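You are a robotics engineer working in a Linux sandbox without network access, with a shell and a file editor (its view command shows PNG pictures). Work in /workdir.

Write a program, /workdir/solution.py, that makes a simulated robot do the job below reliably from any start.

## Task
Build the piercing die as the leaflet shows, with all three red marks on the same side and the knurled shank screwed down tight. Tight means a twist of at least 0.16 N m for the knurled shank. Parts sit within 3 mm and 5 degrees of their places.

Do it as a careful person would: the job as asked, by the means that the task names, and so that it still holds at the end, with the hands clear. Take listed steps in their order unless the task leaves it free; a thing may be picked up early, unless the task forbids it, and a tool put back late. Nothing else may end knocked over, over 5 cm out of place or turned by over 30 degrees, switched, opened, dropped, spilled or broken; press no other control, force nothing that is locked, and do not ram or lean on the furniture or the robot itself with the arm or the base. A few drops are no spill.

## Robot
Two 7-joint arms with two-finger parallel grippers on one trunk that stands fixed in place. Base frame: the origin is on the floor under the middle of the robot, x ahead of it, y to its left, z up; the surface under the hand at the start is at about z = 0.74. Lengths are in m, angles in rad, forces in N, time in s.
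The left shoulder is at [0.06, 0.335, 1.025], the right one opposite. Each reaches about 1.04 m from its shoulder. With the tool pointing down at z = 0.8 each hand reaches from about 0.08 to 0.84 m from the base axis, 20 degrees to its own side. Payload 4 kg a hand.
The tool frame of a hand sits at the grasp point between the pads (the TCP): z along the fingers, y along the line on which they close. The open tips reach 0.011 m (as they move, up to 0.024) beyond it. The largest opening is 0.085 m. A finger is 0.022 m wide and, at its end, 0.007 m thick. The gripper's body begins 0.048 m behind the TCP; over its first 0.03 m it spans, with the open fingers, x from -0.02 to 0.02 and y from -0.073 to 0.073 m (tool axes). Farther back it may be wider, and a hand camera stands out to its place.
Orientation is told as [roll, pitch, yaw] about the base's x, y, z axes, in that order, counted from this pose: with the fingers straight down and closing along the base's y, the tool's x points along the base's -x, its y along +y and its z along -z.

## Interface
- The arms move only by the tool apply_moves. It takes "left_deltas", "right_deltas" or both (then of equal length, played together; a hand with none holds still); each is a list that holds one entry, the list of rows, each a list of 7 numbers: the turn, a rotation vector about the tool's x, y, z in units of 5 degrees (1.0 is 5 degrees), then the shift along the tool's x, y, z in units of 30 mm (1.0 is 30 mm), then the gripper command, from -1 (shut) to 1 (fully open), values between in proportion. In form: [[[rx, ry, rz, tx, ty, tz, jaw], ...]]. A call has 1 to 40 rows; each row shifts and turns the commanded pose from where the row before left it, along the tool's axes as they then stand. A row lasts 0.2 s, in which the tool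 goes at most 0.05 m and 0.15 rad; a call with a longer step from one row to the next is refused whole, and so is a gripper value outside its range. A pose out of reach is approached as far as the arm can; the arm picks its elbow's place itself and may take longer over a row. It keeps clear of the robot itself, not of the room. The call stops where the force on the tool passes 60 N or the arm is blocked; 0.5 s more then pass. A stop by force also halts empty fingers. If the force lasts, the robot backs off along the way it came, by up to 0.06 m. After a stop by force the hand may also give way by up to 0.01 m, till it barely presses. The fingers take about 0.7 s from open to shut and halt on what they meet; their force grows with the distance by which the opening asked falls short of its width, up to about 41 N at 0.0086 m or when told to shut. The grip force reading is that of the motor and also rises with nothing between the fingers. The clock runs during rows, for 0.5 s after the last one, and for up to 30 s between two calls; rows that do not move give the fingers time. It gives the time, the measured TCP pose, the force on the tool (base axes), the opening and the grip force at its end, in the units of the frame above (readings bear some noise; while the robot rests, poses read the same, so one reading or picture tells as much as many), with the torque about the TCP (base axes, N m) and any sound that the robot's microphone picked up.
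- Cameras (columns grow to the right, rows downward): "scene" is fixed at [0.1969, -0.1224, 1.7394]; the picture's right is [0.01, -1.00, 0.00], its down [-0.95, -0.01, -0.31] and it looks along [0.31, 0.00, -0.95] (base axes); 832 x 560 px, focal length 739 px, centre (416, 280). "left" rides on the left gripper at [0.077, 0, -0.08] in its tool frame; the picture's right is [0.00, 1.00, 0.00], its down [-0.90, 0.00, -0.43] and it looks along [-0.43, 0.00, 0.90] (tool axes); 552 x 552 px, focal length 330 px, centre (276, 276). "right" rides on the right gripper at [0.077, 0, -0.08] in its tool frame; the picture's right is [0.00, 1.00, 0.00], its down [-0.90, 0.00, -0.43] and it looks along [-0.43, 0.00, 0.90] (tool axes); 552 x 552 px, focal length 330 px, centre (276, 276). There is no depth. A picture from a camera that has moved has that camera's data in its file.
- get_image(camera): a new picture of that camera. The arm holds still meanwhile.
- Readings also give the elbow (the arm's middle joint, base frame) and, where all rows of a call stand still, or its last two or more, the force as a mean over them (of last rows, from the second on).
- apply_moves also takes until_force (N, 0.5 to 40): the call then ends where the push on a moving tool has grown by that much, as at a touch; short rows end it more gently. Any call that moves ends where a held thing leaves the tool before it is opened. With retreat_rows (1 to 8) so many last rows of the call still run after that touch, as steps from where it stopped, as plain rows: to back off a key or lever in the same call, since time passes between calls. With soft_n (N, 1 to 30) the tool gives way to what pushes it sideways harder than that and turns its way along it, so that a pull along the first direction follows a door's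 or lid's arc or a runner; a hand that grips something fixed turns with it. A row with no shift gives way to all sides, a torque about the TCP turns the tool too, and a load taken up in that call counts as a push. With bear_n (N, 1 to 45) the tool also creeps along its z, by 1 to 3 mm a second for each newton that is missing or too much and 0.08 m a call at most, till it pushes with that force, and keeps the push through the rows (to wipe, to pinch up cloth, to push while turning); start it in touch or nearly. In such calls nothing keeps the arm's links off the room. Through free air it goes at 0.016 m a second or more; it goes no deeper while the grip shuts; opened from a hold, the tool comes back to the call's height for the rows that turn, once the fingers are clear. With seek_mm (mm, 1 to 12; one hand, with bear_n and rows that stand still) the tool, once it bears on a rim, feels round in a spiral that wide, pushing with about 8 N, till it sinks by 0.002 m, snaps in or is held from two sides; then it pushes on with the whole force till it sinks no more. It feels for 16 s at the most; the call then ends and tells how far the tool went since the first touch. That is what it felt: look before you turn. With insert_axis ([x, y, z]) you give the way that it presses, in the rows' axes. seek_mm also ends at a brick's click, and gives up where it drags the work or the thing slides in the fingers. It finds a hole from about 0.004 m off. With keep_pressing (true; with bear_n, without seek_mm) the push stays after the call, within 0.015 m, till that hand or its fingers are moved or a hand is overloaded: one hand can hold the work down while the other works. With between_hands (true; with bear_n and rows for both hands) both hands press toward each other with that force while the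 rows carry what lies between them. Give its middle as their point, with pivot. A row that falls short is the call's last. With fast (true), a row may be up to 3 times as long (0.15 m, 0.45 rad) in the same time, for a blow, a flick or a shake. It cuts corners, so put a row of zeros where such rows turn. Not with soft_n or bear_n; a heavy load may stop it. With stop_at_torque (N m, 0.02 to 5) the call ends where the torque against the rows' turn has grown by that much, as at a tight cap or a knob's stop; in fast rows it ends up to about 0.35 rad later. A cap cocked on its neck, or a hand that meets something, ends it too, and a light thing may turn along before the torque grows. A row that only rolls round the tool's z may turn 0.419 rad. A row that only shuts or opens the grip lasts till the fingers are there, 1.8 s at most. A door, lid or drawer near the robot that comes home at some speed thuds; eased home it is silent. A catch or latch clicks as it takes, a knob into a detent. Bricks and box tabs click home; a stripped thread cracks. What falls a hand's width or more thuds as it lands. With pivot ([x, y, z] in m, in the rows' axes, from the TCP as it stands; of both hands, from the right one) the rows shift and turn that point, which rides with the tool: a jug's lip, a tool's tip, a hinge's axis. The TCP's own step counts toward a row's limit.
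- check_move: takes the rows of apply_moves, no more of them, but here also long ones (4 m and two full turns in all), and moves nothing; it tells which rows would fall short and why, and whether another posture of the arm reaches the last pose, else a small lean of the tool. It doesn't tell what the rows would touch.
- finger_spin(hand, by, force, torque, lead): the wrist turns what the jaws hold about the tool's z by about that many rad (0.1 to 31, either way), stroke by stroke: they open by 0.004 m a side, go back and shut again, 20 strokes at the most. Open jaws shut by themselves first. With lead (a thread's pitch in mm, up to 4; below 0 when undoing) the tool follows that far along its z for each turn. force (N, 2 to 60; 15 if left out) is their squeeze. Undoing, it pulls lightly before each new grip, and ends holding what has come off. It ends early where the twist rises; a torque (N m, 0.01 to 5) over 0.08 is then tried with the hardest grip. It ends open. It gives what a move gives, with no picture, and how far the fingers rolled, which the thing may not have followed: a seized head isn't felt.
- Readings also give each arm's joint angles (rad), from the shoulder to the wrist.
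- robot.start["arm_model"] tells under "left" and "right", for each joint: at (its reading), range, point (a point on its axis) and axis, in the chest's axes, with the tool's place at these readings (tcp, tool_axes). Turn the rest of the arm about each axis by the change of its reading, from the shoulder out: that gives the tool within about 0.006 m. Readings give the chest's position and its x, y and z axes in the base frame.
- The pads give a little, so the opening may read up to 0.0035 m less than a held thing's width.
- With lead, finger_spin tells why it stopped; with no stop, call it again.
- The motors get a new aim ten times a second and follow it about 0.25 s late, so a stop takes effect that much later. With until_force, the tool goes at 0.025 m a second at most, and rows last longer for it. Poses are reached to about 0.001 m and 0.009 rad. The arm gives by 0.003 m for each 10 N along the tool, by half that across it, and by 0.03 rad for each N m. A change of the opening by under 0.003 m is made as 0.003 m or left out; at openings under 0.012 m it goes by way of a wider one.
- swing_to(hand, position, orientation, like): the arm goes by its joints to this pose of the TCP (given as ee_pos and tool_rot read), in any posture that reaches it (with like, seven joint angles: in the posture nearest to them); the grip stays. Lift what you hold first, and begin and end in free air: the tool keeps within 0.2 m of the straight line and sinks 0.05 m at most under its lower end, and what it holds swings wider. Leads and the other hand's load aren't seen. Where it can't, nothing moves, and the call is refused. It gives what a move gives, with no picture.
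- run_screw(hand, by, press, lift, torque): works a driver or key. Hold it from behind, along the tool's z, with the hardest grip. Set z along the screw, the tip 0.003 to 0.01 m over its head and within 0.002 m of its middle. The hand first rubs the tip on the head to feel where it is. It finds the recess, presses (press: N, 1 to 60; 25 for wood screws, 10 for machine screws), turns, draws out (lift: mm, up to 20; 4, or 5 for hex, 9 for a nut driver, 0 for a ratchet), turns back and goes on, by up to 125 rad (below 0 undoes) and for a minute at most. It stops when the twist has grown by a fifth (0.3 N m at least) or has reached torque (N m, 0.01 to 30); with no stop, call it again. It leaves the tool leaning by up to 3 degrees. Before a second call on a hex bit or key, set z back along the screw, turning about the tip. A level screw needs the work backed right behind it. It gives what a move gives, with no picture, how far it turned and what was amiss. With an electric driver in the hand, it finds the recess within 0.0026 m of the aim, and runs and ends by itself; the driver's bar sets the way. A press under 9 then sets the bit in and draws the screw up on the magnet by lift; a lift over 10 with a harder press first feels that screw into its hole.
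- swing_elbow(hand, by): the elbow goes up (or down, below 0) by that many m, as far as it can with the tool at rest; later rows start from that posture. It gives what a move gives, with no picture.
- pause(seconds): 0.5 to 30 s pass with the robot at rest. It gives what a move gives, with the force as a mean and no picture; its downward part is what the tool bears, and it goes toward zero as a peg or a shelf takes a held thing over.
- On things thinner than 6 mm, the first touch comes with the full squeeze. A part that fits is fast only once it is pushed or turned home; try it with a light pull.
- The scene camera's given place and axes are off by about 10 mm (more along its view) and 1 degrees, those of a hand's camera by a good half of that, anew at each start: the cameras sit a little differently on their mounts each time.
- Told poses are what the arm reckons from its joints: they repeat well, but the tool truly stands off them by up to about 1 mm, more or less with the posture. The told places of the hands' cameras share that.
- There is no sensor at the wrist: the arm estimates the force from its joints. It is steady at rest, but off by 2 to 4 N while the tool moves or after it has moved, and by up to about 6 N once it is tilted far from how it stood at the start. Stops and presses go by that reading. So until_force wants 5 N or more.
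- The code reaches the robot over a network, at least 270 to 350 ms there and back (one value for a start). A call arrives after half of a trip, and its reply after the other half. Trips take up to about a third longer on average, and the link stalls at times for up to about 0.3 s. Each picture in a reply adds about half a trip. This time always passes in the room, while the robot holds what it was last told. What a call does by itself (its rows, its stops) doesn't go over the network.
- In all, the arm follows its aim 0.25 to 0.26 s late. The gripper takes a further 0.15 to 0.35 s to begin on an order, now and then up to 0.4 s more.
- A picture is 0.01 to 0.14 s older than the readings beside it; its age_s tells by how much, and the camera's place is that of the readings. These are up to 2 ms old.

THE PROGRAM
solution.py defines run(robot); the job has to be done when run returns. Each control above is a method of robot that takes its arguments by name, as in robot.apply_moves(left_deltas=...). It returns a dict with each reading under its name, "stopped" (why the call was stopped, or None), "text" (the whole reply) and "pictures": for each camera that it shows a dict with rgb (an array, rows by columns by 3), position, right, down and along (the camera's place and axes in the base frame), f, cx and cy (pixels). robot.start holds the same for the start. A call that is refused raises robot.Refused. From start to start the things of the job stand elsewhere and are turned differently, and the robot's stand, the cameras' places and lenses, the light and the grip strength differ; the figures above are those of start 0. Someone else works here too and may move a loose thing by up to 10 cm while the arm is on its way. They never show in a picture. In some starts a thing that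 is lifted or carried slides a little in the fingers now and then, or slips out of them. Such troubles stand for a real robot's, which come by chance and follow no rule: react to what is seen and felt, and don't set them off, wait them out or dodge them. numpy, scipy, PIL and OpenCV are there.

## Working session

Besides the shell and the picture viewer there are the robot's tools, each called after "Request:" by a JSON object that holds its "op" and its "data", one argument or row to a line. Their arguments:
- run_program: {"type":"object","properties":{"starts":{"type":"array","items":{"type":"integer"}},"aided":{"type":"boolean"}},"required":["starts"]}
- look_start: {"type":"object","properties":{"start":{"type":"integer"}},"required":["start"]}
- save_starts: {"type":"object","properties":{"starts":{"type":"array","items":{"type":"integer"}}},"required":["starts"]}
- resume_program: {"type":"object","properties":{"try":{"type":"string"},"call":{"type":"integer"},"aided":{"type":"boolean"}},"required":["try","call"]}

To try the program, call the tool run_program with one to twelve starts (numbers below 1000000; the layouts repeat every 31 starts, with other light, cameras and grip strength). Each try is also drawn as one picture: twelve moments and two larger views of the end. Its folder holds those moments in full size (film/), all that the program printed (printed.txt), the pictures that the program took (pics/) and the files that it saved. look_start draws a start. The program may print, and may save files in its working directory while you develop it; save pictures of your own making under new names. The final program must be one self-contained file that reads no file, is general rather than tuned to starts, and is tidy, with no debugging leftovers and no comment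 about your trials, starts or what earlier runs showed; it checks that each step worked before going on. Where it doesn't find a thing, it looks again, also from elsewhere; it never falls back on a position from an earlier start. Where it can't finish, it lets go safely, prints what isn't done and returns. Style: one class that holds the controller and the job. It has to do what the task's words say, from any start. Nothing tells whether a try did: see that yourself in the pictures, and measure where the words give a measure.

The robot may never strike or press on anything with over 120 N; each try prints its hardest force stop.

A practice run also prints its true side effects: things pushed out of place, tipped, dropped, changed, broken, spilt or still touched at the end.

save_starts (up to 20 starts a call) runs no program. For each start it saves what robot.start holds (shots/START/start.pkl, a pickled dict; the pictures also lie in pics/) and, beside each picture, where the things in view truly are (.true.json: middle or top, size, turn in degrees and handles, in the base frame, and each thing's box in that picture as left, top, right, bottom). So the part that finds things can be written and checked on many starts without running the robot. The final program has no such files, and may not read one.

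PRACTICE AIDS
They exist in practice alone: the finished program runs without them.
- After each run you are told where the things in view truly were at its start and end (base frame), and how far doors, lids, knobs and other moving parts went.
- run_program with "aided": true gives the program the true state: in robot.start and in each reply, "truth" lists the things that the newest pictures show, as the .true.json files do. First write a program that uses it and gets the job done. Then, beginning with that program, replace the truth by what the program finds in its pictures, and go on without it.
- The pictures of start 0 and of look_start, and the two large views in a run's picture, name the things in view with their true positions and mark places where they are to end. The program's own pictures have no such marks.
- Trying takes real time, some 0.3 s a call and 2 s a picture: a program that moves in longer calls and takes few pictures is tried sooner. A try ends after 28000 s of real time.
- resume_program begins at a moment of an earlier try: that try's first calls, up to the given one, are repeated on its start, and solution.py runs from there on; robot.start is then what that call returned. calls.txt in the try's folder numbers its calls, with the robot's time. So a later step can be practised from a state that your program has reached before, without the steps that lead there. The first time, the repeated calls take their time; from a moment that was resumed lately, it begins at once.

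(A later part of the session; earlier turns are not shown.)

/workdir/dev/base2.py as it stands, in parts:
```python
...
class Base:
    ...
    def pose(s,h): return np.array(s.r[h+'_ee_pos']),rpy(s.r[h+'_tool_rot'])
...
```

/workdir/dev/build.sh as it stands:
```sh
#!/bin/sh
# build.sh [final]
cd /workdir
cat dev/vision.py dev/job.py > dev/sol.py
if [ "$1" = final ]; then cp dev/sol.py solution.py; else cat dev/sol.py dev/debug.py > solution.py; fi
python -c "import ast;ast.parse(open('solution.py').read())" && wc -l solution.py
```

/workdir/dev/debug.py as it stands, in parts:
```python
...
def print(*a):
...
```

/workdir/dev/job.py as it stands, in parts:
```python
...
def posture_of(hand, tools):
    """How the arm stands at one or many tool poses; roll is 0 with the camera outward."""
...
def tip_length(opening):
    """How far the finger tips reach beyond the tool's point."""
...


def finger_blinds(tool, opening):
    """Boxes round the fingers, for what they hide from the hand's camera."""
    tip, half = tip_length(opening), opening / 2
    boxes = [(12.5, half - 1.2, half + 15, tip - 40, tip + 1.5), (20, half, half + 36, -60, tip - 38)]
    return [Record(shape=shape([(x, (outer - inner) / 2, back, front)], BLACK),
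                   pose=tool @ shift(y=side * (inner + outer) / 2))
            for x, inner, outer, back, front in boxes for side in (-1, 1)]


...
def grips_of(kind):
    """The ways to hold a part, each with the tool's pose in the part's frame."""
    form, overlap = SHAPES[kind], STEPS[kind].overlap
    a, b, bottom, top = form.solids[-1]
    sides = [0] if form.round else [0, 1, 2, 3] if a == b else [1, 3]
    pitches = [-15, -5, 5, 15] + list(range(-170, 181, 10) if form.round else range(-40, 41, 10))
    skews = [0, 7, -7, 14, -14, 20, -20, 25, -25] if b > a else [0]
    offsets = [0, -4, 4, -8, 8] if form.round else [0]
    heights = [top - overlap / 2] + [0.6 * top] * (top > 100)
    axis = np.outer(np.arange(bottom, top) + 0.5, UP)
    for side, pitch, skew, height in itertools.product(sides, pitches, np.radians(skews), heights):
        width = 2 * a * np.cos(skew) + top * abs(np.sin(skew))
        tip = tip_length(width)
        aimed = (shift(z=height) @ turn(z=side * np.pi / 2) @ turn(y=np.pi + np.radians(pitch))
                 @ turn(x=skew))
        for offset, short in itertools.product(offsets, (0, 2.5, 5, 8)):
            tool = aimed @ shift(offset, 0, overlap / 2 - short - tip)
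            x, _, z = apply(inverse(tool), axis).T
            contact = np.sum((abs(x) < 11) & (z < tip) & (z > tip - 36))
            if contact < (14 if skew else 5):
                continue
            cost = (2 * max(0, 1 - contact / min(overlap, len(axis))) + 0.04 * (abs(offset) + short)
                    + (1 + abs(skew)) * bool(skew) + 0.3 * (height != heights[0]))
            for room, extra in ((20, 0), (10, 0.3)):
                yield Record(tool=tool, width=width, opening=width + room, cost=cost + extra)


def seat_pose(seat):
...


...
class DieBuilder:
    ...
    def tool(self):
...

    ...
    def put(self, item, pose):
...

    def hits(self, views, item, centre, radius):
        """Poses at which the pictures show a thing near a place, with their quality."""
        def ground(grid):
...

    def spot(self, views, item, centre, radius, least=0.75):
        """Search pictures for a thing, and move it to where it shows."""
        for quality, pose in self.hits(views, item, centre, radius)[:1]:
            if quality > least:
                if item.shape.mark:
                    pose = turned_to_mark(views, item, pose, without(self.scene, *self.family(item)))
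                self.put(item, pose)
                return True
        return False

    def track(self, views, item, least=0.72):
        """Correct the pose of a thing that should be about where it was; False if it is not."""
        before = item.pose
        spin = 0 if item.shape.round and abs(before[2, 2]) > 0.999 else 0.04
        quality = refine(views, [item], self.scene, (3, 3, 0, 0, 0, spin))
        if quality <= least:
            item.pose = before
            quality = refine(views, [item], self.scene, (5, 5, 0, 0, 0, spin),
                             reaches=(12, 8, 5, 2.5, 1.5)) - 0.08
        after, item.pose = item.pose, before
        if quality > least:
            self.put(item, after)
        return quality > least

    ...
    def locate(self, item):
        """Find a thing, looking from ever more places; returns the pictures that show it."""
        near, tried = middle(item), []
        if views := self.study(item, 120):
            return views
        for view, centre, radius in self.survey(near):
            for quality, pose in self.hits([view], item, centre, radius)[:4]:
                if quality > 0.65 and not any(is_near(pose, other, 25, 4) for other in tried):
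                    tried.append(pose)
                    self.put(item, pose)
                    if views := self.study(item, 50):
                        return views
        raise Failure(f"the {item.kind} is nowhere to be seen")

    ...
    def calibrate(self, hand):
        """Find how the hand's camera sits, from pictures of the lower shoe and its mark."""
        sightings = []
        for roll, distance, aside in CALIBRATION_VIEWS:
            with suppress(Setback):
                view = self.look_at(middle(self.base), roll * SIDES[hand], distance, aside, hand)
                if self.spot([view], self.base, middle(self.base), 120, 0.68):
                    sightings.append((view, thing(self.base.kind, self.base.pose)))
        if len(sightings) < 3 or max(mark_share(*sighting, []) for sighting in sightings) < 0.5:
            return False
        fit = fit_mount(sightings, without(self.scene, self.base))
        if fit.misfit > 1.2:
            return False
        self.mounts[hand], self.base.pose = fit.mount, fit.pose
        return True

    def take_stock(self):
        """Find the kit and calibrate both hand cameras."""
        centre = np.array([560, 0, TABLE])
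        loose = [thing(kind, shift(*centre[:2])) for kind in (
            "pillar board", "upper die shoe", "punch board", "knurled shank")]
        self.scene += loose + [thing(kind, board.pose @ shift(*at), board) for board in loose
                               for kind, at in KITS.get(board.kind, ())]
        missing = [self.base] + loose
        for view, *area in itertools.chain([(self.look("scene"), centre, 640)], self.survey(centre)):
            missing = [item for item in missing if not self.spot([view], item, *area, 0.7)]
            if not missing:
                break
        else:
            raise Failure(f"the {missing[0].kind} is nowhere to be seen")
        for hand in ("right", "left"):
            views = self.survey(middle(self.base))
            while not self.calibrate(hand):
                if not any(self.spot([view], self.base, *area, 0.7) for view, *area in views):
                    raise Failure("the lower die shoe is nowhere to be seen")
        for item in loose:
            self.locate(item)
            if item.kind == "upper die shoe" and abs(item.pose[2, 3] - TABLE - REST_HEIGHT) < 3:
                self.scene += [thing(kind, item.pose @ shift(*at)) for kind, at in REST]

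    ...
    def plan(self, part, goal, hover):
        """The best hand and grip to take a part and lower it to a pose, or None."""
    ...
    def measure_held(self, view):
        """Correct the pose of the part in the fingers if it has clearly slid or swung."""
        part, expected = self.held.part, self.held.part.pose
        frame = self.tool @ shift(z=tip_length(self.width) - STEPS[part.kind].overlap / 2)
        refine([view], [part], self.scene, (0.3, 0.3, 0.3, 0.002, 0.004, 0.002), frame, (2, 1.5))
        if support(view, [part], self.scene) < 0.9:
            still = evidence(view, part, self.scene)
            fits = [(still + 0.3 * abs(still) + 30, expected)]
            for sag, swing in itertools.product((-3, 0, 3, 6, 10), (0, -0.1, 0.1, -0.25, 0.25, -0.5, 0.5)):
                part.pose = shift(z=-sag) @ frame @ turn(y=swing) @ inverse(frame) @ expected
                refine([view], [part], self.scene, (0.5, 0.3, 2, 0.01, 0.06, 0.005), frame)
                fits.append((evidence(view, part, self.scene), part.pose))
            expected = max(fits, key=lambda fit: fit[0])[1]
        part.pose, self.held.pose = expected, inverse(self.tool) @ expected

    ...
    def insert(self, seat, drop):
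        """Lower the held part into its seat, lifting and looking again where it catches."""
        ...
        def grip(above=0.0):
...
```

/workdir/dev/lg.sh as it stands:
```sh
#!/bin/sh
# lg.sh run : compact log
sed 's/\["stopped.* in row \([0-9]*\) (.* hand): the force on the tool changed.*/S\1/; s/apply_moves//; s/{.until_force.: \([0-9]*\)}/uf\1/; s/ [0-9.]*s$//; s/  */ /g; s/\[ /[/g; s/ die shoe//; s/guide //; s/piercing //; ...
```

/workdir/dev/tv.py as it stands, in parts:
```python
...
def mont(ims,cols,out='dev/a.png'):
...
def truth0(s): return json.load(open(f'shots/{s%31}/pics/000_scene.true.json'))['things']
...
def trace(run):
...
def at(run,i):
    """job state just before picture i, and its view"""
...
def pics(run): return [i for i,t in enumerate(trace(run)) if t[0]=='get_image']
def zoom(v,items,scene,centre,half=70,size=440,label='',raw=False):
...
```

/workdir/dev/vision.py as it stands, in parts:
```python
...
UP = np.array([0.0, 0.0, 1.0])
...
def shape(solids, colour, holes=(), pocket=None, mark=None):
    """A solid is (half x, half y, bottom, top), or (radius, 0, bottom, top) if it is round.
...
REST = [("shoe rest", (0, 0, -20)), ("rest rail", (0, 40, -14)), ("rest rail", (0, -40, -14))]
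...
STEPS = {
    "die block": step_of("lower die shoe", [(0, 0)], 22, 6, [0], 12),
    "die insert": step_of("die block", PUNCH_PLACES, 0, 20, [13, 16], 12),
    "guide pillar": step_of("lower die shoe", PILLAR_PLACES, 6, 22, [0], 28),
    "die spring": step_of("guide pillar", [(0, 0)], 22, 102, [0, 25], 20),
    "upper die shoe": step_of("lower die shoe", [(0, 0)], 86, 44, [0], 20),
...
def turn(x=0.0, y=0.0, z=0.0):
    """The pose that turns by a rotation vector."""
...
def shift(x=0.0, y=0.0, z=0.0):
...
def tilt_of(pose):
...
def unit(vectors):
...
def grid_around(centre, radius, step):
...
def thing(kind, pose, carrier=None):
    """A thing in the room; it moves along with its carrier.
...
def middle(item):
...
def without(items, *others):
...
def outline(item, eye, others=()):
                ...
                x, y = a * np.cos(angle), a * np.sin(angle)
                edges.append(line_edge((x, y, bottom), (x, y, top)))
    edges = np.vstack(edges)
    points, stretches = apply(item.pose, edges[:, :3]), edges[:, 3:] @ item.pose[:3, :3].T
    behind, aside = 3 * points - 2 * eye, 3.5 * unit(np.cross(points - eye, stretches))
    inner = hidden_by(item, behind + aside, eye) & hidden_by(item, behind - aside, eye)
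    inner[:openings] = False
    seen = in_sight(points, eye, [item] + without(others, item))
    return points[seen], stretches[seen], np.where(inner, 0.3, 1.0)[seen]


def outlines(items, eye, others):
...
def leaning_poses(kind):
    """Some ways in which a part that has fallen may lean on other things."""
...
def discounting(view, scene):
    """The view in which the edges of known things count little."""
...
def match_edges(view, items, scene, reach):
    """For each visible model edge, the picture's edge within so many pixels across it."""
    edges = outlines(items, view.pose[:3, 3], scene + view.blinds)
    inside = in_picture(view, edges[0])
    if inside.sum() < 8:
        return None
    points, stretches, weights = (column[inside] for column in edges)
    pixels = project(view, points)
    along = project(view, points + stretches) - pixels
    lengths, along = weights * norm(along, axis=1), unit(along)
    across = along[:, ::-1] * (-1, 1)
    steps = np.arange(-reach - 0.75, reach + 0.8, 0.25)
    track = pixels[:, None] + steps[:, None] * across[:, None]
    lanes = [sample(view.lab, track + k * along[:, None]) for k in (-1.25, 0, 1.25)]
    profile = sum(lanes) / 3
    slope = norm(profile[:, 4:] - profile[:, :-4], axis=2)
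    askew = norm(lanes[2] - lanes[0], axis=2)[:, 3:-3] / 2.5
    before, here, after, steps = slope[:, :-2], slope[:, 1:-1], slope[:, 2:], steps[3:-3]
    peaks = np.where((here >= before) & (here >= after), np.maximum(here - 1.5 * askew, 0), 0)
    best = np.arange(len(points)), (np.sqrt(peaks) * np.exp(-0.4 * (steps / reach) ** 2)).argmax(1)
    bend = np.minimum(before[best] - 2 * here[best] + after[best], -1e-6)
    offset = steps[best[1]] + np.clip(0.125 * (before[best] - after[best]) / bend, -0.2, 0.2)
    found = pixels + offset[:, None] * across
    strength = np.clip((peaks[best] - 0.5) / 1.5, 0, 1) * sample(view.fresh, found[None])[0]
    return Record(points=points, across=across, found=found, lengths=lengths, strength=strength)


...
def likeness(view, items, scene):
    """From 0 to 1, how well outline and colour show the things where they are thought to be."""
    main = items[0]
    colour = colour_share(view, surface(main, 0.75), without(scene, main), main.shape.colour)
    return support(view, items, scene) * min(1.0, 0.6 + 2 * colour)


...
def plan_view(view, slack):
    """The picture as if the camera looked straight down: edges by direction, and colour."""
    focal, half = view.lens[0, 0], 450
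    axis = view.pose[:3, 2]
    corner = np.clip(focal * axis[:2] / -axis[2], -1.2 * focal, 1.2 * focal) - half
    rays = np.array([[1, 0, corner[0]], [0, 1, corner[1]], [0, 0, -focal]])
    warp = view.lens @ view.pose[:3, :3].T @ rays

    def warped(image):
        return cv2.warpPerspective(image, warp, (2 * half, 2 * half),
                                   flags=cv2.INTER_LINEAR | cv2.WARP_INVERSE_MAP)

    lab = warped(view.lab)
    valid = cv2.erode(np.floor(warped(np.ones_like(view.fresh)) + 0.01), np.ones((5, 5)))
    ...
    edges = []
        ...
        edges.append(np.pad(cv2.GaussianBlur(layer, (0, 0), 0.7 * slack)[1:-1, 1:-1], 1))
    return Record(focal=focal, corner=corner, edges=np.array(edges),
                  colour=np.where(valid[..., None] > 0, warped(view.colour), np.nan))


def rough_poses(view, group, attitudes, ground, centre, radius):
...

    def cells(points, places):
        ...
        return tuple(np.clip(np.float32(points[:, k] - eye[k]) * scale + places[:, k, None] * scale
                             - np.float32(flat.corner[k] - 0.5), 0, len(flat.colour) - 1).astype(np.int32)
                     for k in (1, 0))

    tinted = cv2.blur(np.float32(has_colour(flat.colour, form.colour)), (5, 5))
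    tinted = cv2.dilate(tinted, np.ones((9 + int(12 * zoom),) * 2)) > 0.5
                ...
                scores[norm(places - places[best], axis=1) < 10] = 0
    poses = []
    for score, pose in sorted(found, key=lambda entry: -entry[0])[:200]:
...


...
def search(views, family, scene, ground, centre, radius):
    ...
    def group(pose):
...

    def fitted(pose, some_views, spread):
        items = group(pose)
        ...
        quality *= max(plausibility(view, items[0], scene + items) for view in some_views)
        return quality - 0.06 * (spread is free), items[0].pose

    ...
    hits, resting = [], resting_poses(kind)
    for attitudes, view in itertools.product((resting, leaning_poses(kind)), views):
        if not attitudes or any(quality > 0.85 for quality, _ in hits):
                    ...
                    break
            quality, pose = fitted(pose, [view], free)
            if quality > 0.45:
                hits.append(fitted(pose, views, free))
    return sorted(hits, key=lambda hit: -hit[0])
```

View /workdir/dev/a.png

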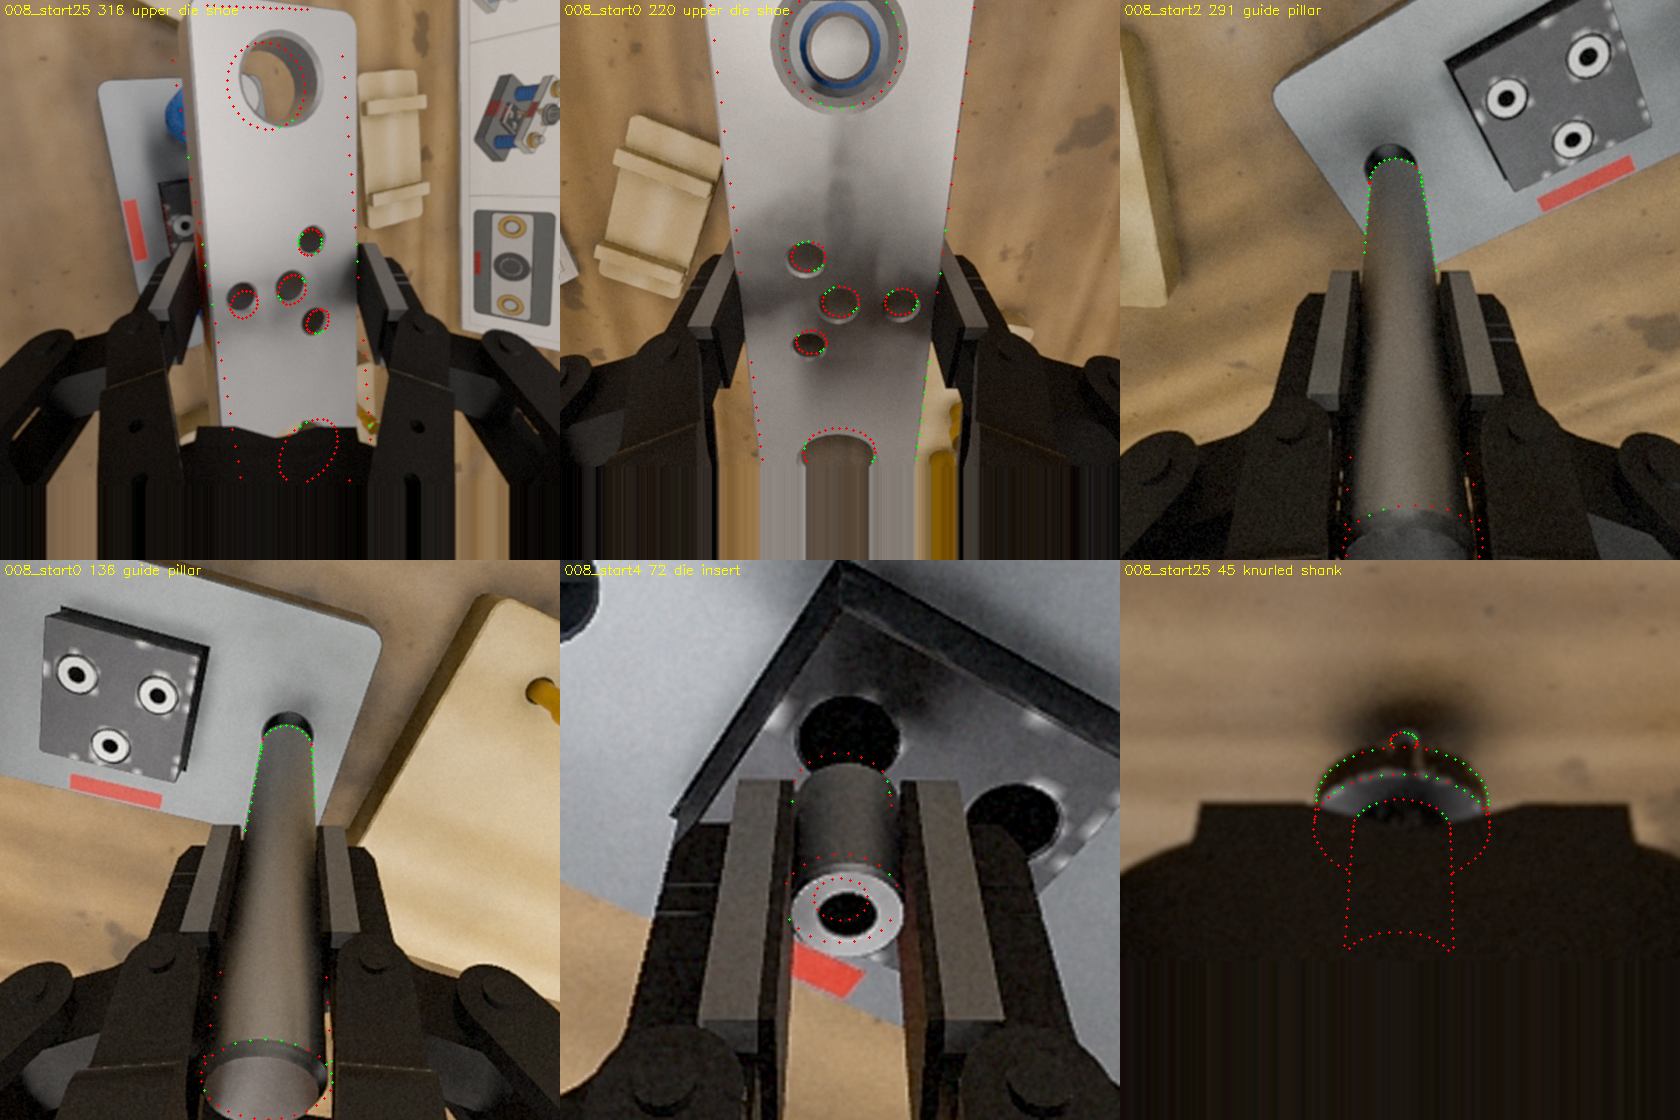

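```bash
cd /workdir && cat > dev/ed.py <<'E'
def sub(f,*pairs):
    s=open('dev/'+f+'.py').read()
    for a,b in zip(pairs[::2],pairs[1::2]):
        assert s.count(a)==1,(s.count(a),a)
        s=s.replace(a,b)
    open('dev/'+f+'.py','w').write(s)
def between(f,a,b,new):
    s=open('dev/'+f+'.py').read(); assert s.count(a)==1,(s.count(a),a); i=s.index(a); j=s.index(b,i+1)
    open('dev/'+f+'.py','w').write(s[:i]+new+s[j:])
E
cat > dev/e.py <<'E'
from ed import *
sub('vision','''    lengths, along = weights * norm(along, axis=1), unit(along)
    across''','''    closeness = np.maximum(1, 150 / norm(points - view.pose[:3, 3], axis=1, keepdims=True))
    lengths, along = weights * norm(along / closeness, axis=1), unit(along) * closeness
    across''','''    return Record(points=points, across=across, found=found, lengths=lengths, strength=strength)''',
'''    return Record(points=points, across=across / closeness ** 2, found=found, lengths=lengths,
                  strength=strength)''','min(1.0, 0.6 + 2 * colour)','min(1.0, 0.85 + colour)',
'''    """The picture as if the camera looked straight down: edges by direction, and colour."""''','''    """The picture's edges, sorted by direction, as if the camera looked straight down."""''',
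'''edges=np.array(edges),
                  colour=np.where(valid[..., None] > 0, warped(view.colour), np.nan))''','edges=np.array(edges))')
between('vision','    tinted = cv2.blur','    poses = []','''    busy = np.min([cv2.dilate(layer, np.ones((int(2.4 * form.size * zoom),) * 2))
                   for layer in np.max(flat.edges.reshape(2, 6, *flat.edges.shape[1:]), 1)], 0) > 0.45
    grid = np.float32(grid_around(centre, radius, step))
    found = []
    for attitude, (level, places) in itertools.product(attitudes, ground(grid)):
        places = places[busy[cells(middle(group(shift(z=level) @ attitude)[0])[None], places)][:, 0]]
        spins = 1 if form.round and abs(attitude[2, 2]) > 0.999 else np.clip(3 * form.size // step, 24, 72)
        for yaw in np.arange(spins if len(places) else 0) * 2 * np.pi / spins:
            items = group(shift(z=level) @ turn(z=yaw) @ attitude)
            points, stretches, weights = outlines(items, UP * (level + 2000), items)
            run = np.cumsum(weights * norm(stretches[:, :2], axis=1) ** 0.5)
            layer = np.int32(np.rint(np.arctan2(stretches[:, 1], stretches[:, 0]) * 12 / np.pi)) % 12
            short_list = places
            for count, kept in ((11, 1500), (80, 100)):
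                chosen = np.searchsorted(run, (np.arange(count) + 0.5) / count * run[-1])
                scores = flat.edges[(layer[chosen], *cells(points[chosen], short_list))].mean(1)
                order = np.argsort(-scores)[:kept]
                short_list, scores = short_list[order], scores[order]
            for _ in range(3):
                best = scores.argmax()
                found.append((float(scores[best]), shift(*short_list[best]) @ items[0].pose))
                scores[norm(short_list - short_list[best], axis=1) < 10] = 0
''')
sub('vision','0, len(flat.colour) - 1)','0, len(flat.edges[0]) - 1)')
sub('job','''    """Boxes round the fingers, for what they hide from the hand's camera."""''','''    """Boxes round fingers and palm, for what they hide from the hand's camera."""''',
'''(20, half, half + 36, -60, tip - 38)]''','''(20, half, half + 36, -60, tip - 38),
             (33, -1, 45, -100, -50)]''',
'(0.5, 0.3, 2, 0.01, 0.06, 0.005)','(0.5, 0.3, 2, 0.005 if part.shape.round else 0.05, 0.06, 0.005)')
E
python dev/e.py && dev/build.sh && cat > dev/t7.py <<'E'
from tv import *
import collections
R=collections.defaultdict(list); rng=np.random.default_rng(1)
for run in sorted(os.path.basename(r) for a in sys.argv[1:] for r in glob.glob(f'runs/{a}*')):
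    T=trace(run); last=None
    for i in pics(run):
        h=T[i][3]['held']; first=h and not last; last=h
        if not first: continue
        j,v=at(run,i); p=j.held.part; p0=p.pose.copy(); o=[]
        C=[t for t in v.truth or [] if t['name']==p.kind]
        t=min(C,key=lambda t:norm(np.multiply(t['centre'],1e3)-middle(p)))
        if not p.shape.round: p0=shift(z=t['centre'][2]*1e3-middle(p)[2])@p0
        frame=j.tool@shift(z=tip_length(j.width)-STEPS[p.kind].overlap/2)
        for sag,sw in [(0,0),(4,0),(0,.07),(rng.uniform(2,8),rng.uniform(-.3,.3))]:
            p.pose=shift(z=sag)@frame@turn(y=sw)@inverse(frame)@p0; b=p.pose; j.measure_held(v)
            e=(p.pose-p0)[:3,3]; o.append('%s%.1f/%.0f/%.0f'%('=' if p.pose is b else '',norm(e[:2]),e[2],np.degrees(norm(p.pose[:3,2]-p0[:3,2]))))
        R[p.kind].append(run[9:]+':'+str(i)+' '+' '.join(o))
for k,r in R.items(): print(k,' | '.join(r))
E
time python dev/t7.py 008
```

```text
1472 solution.py
die block 0:62 =0.0/-0/0 0.6/-0/1 0.6/-1/0 0.7/-0/1 | 1:59 =0.0/0/0 0.5/-1/0 0.7/-1/0 0.8/-1/0 | 2:49 =0.0/0/0 0.3/1/0 0.5/1/1 0.6/-0/0 | 25:50 =0.0/0/0 0.5/-1/1 0.7/-1/1 0.1/-1/1 | 4:59 =0.0/-0/0 0.6/1/2 0.6/1/1 0.9/1/2 | 5:48 =0.0/0/0 0.1/0/0 0.6/-0/0 0.3/0/1 | 6:94 2.6/-1/7 2.6/-1/7 2.7/-0/7 2.5/-1/7
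die insert 0:75 =0.0/0/0 0.2/1/1 =1.1/0/4 0.6/1/1 | 0:110 =0.0/0/0 0.2/1/1 =1.1/0/4 0.1/1/2 | 0:123 =0.0/-0/0 0.2/1/1 =1.1/0/4 0.1/1/0 | 1:75 =0.0/0/0 0.1/-2/2 0.4/-1/1 0.4/-1/2 | 1:88 =0.0/0/0 0.0/1/2 =1.1/0/4 0.6/1/0 | 1:113 =0.0/0/0 0.4/-0/1 =1.1/0/4 0.5/-1/2 | 2:74 =0.0/-0/0 0.2/1/1 =1.1/0/4 0.4/1/1 | 2:87 =0.0/0/0 0.3/1/0 0.1/1/0 0.6/3/2 | 2:112 =0.0/0/0 0.1/0/1 =1.1/0/4 0.5/1/1 | 25:63 =0.0/0/0 0.2/1/2 =1.1/0/4 0.1/0/2 | 25:88 =0.0/0/0 0.1/1/1 1.3/1/3 0.7/-1/0 | 25:101 =0.0/0/0 0.2/0/1 =1.1/0/4 0.9/1/2 | 4:72 0.5/2/1 0.5/2/1 0.5/2/0 1.4/4/1 | 4:100 0.3/1/0 0.3/0/2 0.6/1/2 0.6/1/0 | 5:61 =0.0/-0/0 0.3/-1/3 =1.1/0/4 0.9/-2/2 | 5:86 =0.0/-0/0 0.6/0/0 =1.2/0/4 0.3/-1/1 | 5:104 =0.0/0/0 0.2/0/1 =1.1/-0/4 0.1/-0/1
guide pillar 0:136 =0.0/-0/0 4.9/-3/4 =5.7/0/4 8.2/5/7 | 0:151 =0.0/0/0 0.7/1/0 0.8/0/0 0.7/1/1 | 1:714 =0.0/0/0 0.6/1/0 0.8/0/1 1.2/0/1 | 1:728 =0.0/0/0 =0.0/4/0 5.0/-3/4 5.9/-1/4 | 2:276 =0.0/0/0 3.1/-2/2 3.6/-1/2 3.7/0/2 | 2:291 0.3/0/0 2.2/6/2 0.3/0/0 0.3/1/0 | 2:339 =0.0/-0/0 3.6/-2/2 1.3/-1/0 0.7/-0/1 | 25:250 =0.0/0/0 0.8/-6/0 0.7/-6/0 0.7/-5/0 | 25:265 =0.0/-0/0 5.3/0/4 =5.7/0/4 5.4/0/4 | 5:119 =0.0/-0/0 0.7/0/1 0.8/-0/0 1.0/-1/0 | 5:136 =0.0/0/0 0.6/2/0 =5.7/0/4 0.8/-1/0
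die spring 0:177 =0.0/0/0 1.0/-1/1 0.7/-0/0 0.8/-1/0 | 0:190 =0.0/0/0 0.3/0/0 0.2/1/0 0.3/1/0 | 1:742 =0.0/0/0 0.6/1/1 0.2/1/0 0.3/1/0 | 1:756 =0.0/0/0 0.3/1/0 0.4/1/0 0.3/0/1 | 25:279 =0.0/0/0 0.3/1/0 0.3/1/0 0.2/2/0 | 25:294 =0.0/0/0 0.5/-2/0 0.6/-2/0 0.6/-2/0 | 5:179 =0.0/0/0 0.2/1/0 0.2/0/0 0.2/0/0 | 5:193 =0.0/-0/0 0.2/1/0 0.2/1/0 0.2/1/0
upper die shoe 0:220 =0.0/0/0 0.6/-0/0 0.7/-0/0 0.7/-0/0 | 1:771 =0.0/0/0 0.6/-1/1 0.6/-1/0 0.3/-1/1 | 25:316 2.4/-0/8 2.7/1/8 2.8/-0/8 2.9/-2/8 | 5:245 =0.0/0/0 0.1/-1/0 0.1/-1/0 0.1/-1/0
guide bush 0:237 =0.0/-0/0 0.5/1/1 0.5/1/0 0.5/0/1 | 0:250 =0.0/0/0 0.5/0/0 0.5/1/0 0.5/0/0 | 25:337 =0.0/-0/0 1.1/-1/2 =2.1/-0/4 0.8/-1/1 | 5:258 =0.0/0/0 0.6/1/2 0.9/0/2 0.7/0/1 | 5:272 =0.0/-0/0 0.5/0/0 0.6/0/1 0.5/1/1
piercing punch 0:299 =0.0/0/0 0.8/-0/1 0.8/-1/0 0.6/1/0 | 5:337 1.8/1/1 1.4/1/1 1.9/1/1 2.0/1/2
real	1m29.049s
user	1m28.602s
sys	0m0.143s
```

```bash
cd /workdir && cat > dev/e.py <<'E'
from ed import *
sub('job','''@ turn(y=np.pi + np.radians(pitch))
                 @ turn(x=skew))''','''@ turn(x=skew)
                 @ turn(y=np.pi + np.radians(pitch)))''',
'''(0.5, 0.3, 2, 0.005 if part.shape.round else 0.05, 0.06, 0.005)''','''(0.5, 0.3, 2, twist, 0.06, twist)''',
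'''            fits = [(still + 0.3''','''            twist = 0.005 if part.shape.round else 0.04
            fits = [(still + 0.3''','least=0.72','least=0.68')
E
python dev/e.py && dev/build.sh && cat > dev/t8.py <<'E'
from tv import *
def err(it,pose,T):
    m=middle(thing(it.kind,pose)); C=[t for t in T if t['name']==it.kind]
    if not C: return str(np.round(m))
    t=min(C,key=lambda t:norm(np.multiply(t['centre'],1e3)-m)); return '%s t%.0f/%d'%(np.round(m-np.multiply(t['centre'],1e3),1 if len(sys.argv)>1 else 0),np.degrees(tilt_of(pose)),t['tilt'])
if len(sys.argv)==1:
  for s in (0,1,2,4,5,6,23,25):
    run=f'008_start{s}'; j,v=at(run,pics(run)[0]); o=[]; t0=time.time()
    for it in j.scene[:5]:
        h=j.hits([v],it,(560,0),640)
        o.append('%.2f %s'%(h[0][0],err(it,h[0][1],truth0(s))) if h else '-')
        if h and h[0][0]>.7: j.put(it,h[0][1])
    print(s,' | '.join(o),'%.0fs'%(time.time()-t0))
for a in sys.argv[1:]:
    run,I,kind,rad=a.split(':'); run=run.replace('_','_start'); P=pics(run)
    jv=[at(run,min(P,key=lambda k:abs(k-int(i)))) for i in I.split(',')]; j=jv[0][0]; V=[x[1] for x in jv]
    n=int(kind[-1]) if kind[-1].isdigit() else 0
    p=[t for t in j.scene if kind.rstrip('012').replace('_',' ') in t.kind][n]; t0=time.time()
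    h=j.hits(V,p,middle(p),int(rad)); print(a,len(h),['%.2f %s'%(q,err(p,pose,V[0].truth or [])) for q,pose in h[:3]],'%.0fs'%(time.time()-t0))
E
python dev/t8.py; for r in 6 25 0 23; do echo $r; W=130 dev/lg.sh 008_start$r | grep -E "spot (insert|bush|punch [TF]|shank)" | sed -n '3,9p'; done
```

```text
1473 solution.py
0 0.98 [529. -89. 754.] | 0.92 [-5. 12. 20.] t1/0 | 0.99 [ 2. 10. -0.] t0/0 | 0.95 [ 498. -313.  752.] | 0.49 [296. 149.  -5.] t24/0 24s
1 0.48 [541. -64. 754.] | 0.24 [ 407. -310.   -0.] t0/0 | 0.54 [-204. -312.   60.] t52/0 | 0.41 [ 588. -127.  752.] | 0.75 [6. 5. 0.] t109/109 40s
2 0.94 [ 579. -116.  775.] | 0.96 [684. 133. 750.] | 1.00 [  9. -21.  -0.] t0/0 | 0.89 [ -2. -15.  19.] t1/0 | 0.92 [  8. -28.  -0.] t0/0 15s
4 0.47 [ 863. -116.  754.] | 0.26 [ 313. -335.   -0.] t0/0 | 0.84 [-1.  4. -0.] t0/0 | 0.77 [ 570. -268.  752.] | 0.95 [-4. -1. -0.] t0/0 32s
5 1.00 [612. -86. 754.] | 0.94 [30. 13. -0.] t0/0 | 0.99 [ 40.  12. -20.] t0/0 | 0.94 [ 706. -351.  752.] | 0.97 [33. 14. -0.] t0/0 15s
6 1.00 [668.  99. 754.] | 0.97 [624. 332. 750.] | 1.00 [ -8.   6. -20.] t0/0 | 0.96 [-12.   1.  -0.] t0/0 | 0.98 [-14.   1.  -0.] t0/0 11s
23 0.99 [534.  90. 754.] | 0.97 [ 4. -6. -0.] t0/0 | 1.00 [ 6. -9. -0.] t0/0 | 0.88 [ 590. -166.  768.] | 0.79 [  1. -13.   0.] t42/41 22s
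25 0.99 [697. -53. 754.] | 0.97 [715. 177. 750.] | 1.00 [16. -2. -0.] t0/0 | 0.93 [16. -0. -0.] t0/0 | 0.92 [18. -0. -0.] t0/0 14s
6
45 @40  spot shank True [800. -3. 762.] t109.9 y162.9 ERR [-1. -0. -1.] t110 y-19.0 q [0.96]
110 @113  spot insert False [695. 63. 822.1] t0.3 y159.1 ERR [-11. 20. 47.1] t90 y76.0 q [0.56]
112 @115  spot insert True [691.1 -158.6 770.7] t0.1 y-0.0 ERR [-10.9 2.4 -3.3] t0 y-6.0 q [1.0]
114 @118  spot insert False [691.1 -158.6 770.7] t0.1 y-0.0 ERR [-10.9 2.4 -3.3] t0 y-6.0 q [0.13]
116 @120  spot insert True [790.2 -3.9 747.3] t90.5 y73.3 ERR [84.2 -46.9 -27.7] t90 y76.0 q [0.84]
118 @122  spot insert True [787.4 -2.7 746.6] t90.5 y-122.4 ERR [81.4 -45.7 -28.4] t90 y76.0 q [0.69]
120 @124  spot insert False [787.4 -2.7 746.6] t90.5 y-122.4 ERR [81.4 -45.7 -28.4] t90 y76.0 q [0.44]
25
45 @42  spot shank True [478.3 -251.1 767.8] t0.1 y-0.0 ERR [-0.7 -1.1 -1.2] t0 y215.0 q [0.91]
346 @354  spot bush True [682.3 -111.2 850.6] t0.1 y-1.9 ERR [2.3 4.8 8.6] t0 y-60.0 q [0.98]
348 @358  spot bush False [682.3 -111.2 850.6] t0.1 y-1.9 ERR [2.3 4.8 8.6] t0 y-60.0 q [0.5]
350 @360  spot bush True [706.4 137.7 771.7] t0.1 y0.0 ERR [17.4 -3.3 -2.3] t0 y-37.0 q [1.0]
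352 @363  spot bush True [689.4 141. 775.3] t0.0 y-0.0 ERR [0.4 -0. 1.3] t0 y-37.0 q [0.98]
354 @365  spot bush False [689.4 141. 775.3] t0.0 y-0.0 ERR [0.4 -0. 1.3] t0 y-37.0 q [0.48]
356 @367  spot bush True [688.4 141.6 773.6] t0.0 y0.0 ERR [-0.6 0.6 -0.4] t0 y-37.0 q [1.0]
0
45 @40  spot shank False [795.9 -186.8 762. ] t40.2 y166.2 ERR [284.9 323.2 -7. ] t0 y112.0 q [0.52]
47 @42  spot shank True [794.7 -186.3 764. ] t40.3 y164.5 ERR [283.7 323.7 -5. ] t0 y112.0 q [0.7]
49 @44  spot shank False [794.7 -186.3 764. ] t40.3 y164.5 ERR [283.7 323.7 -5. ] t0 y112.0 q [0.4]
51 @46  spot shank False [795.9 -186.8 762. ] t40.2 y166.2 ERR [284.9 323.2 -7. ] t0 y112.0 q [0.53]
53 @48  spot shank False [795.9 -186.8 762. ] t40.2 y166.2 ERR [284.9 323.2 -7. ] t0 y112.0 q [0.48]
55 @50  spot shank True [508.8 -512.5 765.7] t0.3 y0.0 ERR [-2.2 -2.5 -3.3] t0 y112.0 q [0.98]
57 @52  spot shank True [510.8 -511.2 768. ] t0.0 y-0.0 ERR [-0.2 -1.2 -1. ] t0 y112.0 q [0.95]
23
75 @71  spot shank True [481.7 -121.2 758.9] t42.1 y146.0 ERR [-1.3 -0.2 -5.1] t41 y140.0 q [0.88]
77 @73  spot shank False [481.7 -121.2 758.9] t42.1 y146.0 ERR [-1.3 -0.2 -5.1] t41 y140.0 q [0.51]
79 @75  spot shank True [484.2 -133.7 764.3] t39.8 y147.0 ERR [1.2 -12.7 0.3] t41 y140.0 q [0.83]
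81 @77  spot shank False [484.2 -133.7 764.3] t39.8 y147.0 ERR [1.2 -12.7 0.3] t41 y140.0 q [0.55]
83 @79  spot shank True [483.4 -120.6 762.8] t41.2 y148.4 ERR [0.4 0.4 -1.2] t41 y140.0 q [0.86]
85 @81  spot shank False [483.4 -120.6 762.8] t41.2 y148.4 ERR [0.4 0.4 -1.2] t41 y140.0 q [0.56]
87 @83  spot shank True [483.3 -123.1 761. ] t40.0 y146.7 ERR [0.3 -2.1 -3. ] t41 y140.0 q [0.89]
```

```bash
cd /workdir && python dev/t8.py 008_6:113:insert0:220 008_6:113,120:insert0:120 008_25:354:bush0:220 008_25:363,365:bush0:120 008_23:71,73:shank:120 008_23:75:shank:220; python - <<'E'
import sys; sys.path.insert(0,'dev')
from tv import *
mont([at(r,pics(r)[0])[1].rgb[...,::-1] for r in ('008_start1','008_start4')],2)
E
W=130 dev/lg.sh 008_start0 | tail -n +296 | head -24
```

```text
008_6:113:insert0:220 14 ['0.95 [ 1.8 -1.6 -0.4] t90/90', '0.94 [ 1.9 -1.3 -0.4] t90/90', '0.89 [ 2.3 -1.4 10.2] t92/90'] 1s
008_6:113,120:insert0:120 42 ['0.80 [ 1.3 -0.5 14.8] t91/90', '0.78 [ 1.4 -0.8 15.7] t87/90', '0.77 [ 1.2 -0.5 13.8] t90/90'] 4s
008_25:354:bush0:220 22 ['0.75 [1.7 1.3 3.3] t1/0', '0.74 [1.7 0.9 2.8] t1/0', '0.73 [1.8 1.2 3.3] t1/0'] 4s
008_25:363,365:bush0:120 11 ['0.24 [ 12.2 116.3 -58.4] t73/0', '0.09 [  20.  -133.     9.6] t73/0', '0.07 [ -5.3 118.4 -60. ] t180/0'] 4s
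008_23:71,73:shank:120 43 ['0.78 [ 0.9 -0.3  0.1] t42/41', '0.78 [ 0.8 -0.2  0.1] t42/41', '0.77 [ 0.8 -0.3  0.1] t42/41'] 9s
008_23:75:shank:220 33 ['0.78 [  1.4 -12.6   0.1] t42/41', '0.72 [  1.1 -12.3   1.2] t40/41', '0.72 [  1.1 -12.3   1.3] t40/41'] 6s
```

View /workdir/dev/a.png

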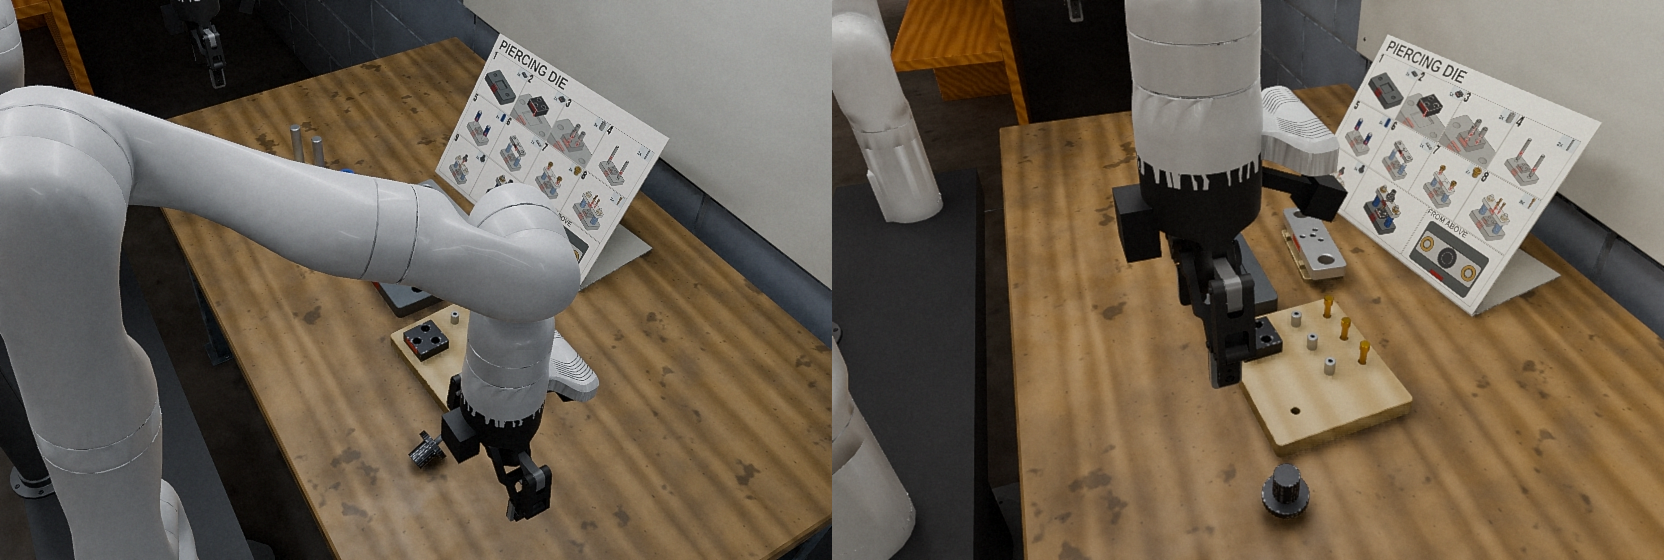

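```bash
cd /workdir && cat >> dev/t8.py <<'E'
    if h:
        j.put(p,h[0][1]); IM=globals().setdefault('IM',[])
        for v in V: IM.append(zoom(discounting(v,without(j.scene,p)),[p],j.scene,middle(p),int(1.5*p.shape.size*330/norm(middle(p)-v.pose[:3,3]))+12,400,a))
if len(sys.argv)>1: mont(IM,4)
E
python dev/t8.py 008_6:113,120:insert0:120 008_25:363,365:bush1:120 008_23:71,73:shank:120 008_0:313:punch1:120 008_0:342:punch1:320
```

```text
008_6:113,120:insert0:120 42 ['0.80 [ 1.3 -0.5 14.8] t91/90', '0.78 [ 1.4 -0.8 15.7] t87/90', '0.77 [ 1.2 -0.5 13.8] t90/90'] 3s
008_25:363,365:bush1:120 1 ['0.97 [-0.5  0.6 -0. ] t0/0'] 1s
008_23:71,73:shank:120 43 ['0.78 [ 0.9 -0.3  0.1] t42/41', '0.78 [ 0.8 -0.2  0.1] t42/41', '0.77 [ 0.8 -0.3  0.1] t42/41'] 9s
008_0:313:punch1:120 0 [] 2s
008_0:342:punch1:320 13 ['0.58 [ 1.5 13.7 11.6] t135/0', '0.50 [ -2.4 -26.4 -62.9] t86/87', '0.44 [ 196.6   32.3 -104.9] t86/87'] 7s
```

View /workdir/dev/a.png

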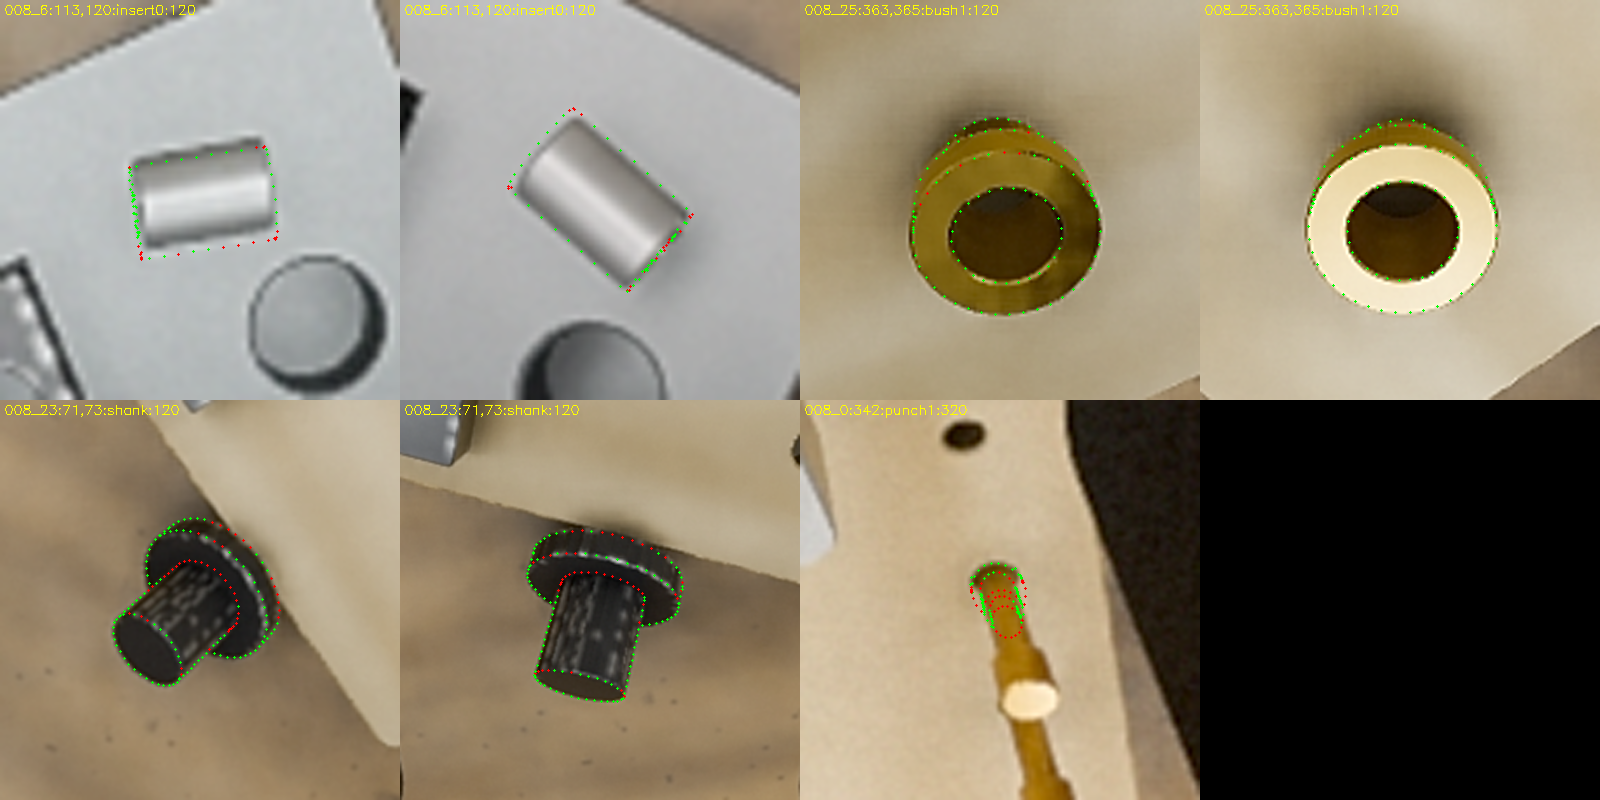

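```bash
cd /workdir && cat > dev/e.py <<'E'
from ed import *
sub('vision','np.where(inner, 0.3, 1.0)','np.where(inner, 0.2, 1.0)',
'def fitted(pose, some_views, spread):','def fitted(pose, some_views, spread, doubt=0.0):','quality - 0.06 * (spread is free)','quality - doubt',
'''                    break
            quality, pose = fitted(pose, [view], free)
            if quality > 0.45:
                hits.append(fitted(pose, views, free))''','''                    break
                if small and abs(pose[2, 2]) < 0.9 and view is views[-1]:
                    hits.append(fitted(pose, [view], level, 0.12))  # it may still have been rolling
            quality, pose = fitted(pose, [view], free)
            if quality > 0.5:
                hits.append(fitted(pose, views, free, 0.06))''',
'itertools.product((resting, leaning_poses(kind)), views)','itertools.product((resting, leaning_poses(kind)), views[::-1])')
sub('job','least=0.75','least=0.7','quality > 0.65 and not','quality > 0.6 and not','*area, 0.7)]','*area)]','*area, 0.7) for','*area) for',', 120, 0.68)',', 120)')
E
python dev/e.py && dev/build.sh && python dev/t8.py 008_6:113,120:insert0:120 && cat > dev/t4.py <<'E'
from tv import *
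# offline planner: all steps from the state before the first pick
for run in sys.argv[1:]:
    run=run.replace('_','_start'); T=trace(run); P=pics(run)
    k=next((n for n,i in enumerate(P) if T[i][3]['held']),len(P))-1
    j,v=at(run,P[k]); j.bad_picks=[]; j.built=[j.base]; o=[]; t0=time.time()
    up=j.scene[2]; j.scene+=[thing(kind,up.pose@shift(*a)) for kind,a in REST]
    for kind,step in STEPS.items():
        seats=[Record(carrier=c,at=shift(x,y,step.foot),**vars(step)) for c in j.built if c.kind==step.on for x,y in step.places]
        for part,seat in zip([t for t in j.scene if t.kind==kind],seats):
            for drop in step.drops:
                r=j.plan(part,shift(z=drop)@seat_pose(seat),seat.depth+12-drop)
                if r: break
            o.append(kind.split()[1][:3]+(' %s%.1f g%.1f d%d l%.0f/%.0f'%(r.hand[0],r.cost,r.grip.cost,drop,*[np.degrees(posture_of(r.hand,t).lean) for t in (r.pick,r.place)]) if r else ' NONE'))
            part.pose=seat_pose(seat); part.carrier=seat.carrier; j.built.append(part)
    print(run,', '.join(o),'%.0fs'%(time.time()-t0))
E
python dev/t4.py 008_1 008_6 008_25
```

```text
1475 solution.py
008_6:113,120:insert0:120 54 ['0.81 [ 1.3 -0.5 14.8] t91/90', '0.78 [ 1.2 -0.7 14.5] t89/90', '0.78 [ 1.4 -0.5 15.7] t93/90'] 4s
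008_start1 blo l0.5 g0.0 d0 l0/0, ins l0.5 g0.0 d13 l0/0, ins r0.6 g0.0 d13 l0/0, ins r0.5 g0.0 d13 l0/0, pil l0.1 g0.0 d0 l0/0, pil l0.1 g0.0 d0 l0/0, spr l0.1 g0.0 d0 l0/0, spr l0.1 g0.0 d0 l0/0, die l0.3 g0.0 d0 l0/0, bus l0.3 g0.1 d5 l0/0, bus l0.3 g0.1 d5 l0/0, pun l0.9 g0.1 d6 l0/0, pun r0.7 g0.1 d6 l0/0, pun r0.6 g0.1 d6 l0/0, sha NONE 2s
008_start6 blo l0.3 g0.0 d0 l0/0, ins l2.0 g0.4 d13 l10/10, ins r2.0 g0.4 d13 l10/10, ins r1.9 g0.4 d13 l10/10, pil l0.5 g0.0 d0 l0/0, pil l0.0 g0.0 d0 l0/0, spr l0.7 g0.0 d0 l5/5, spr l0.1 g0.0 d0 l0/0, die l3.5 g1.3 d0 l20/20, bus l0.8 g0.1 d5 l5/5, bus l0.2 g0.1 d5 l0/0, pun r2.2 g0.1 d6 l15/15, pun r2.0 g0.1 d6 l15/15, pun r1.9 g0.1 d6 l10/10, sha NONE 4s
008_start25 blo r0.4 g0.0 d0 l0/0, ins r0.9 g0.2 d13 l5/5, ins r0.7 g0.0 d13 l0/0, ins r0.5 g0.0 d13 l0/0, pil l1.7 g0.0 d0 l15/15, pil l0.8 g0.0 d0 l10/10, spr r1.7 g0.0 d0 l20/20, spr l0.8 g0.0 d0 l5/5, die r4.3 g1.6 d0 l25/25, bus l2.1 g0.1 d5 l15/15, bus l1.0 g0.1 d5 l5/5, pun r1.1 g0.1 d6 l10/10, pun r1.1 g0.1 d6 l10/10, pun r1.0 g0.1 d6 l5/5, sha r0.5 g0.0 d0 l0/0 2s/workdir/dev/sol.py:1111: RuntimeWarning: invalid value encountered in scalar subtract
  extra, tool = roomiest(tools, costs, best.cost - cost, (grip.width, opening), things)
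```

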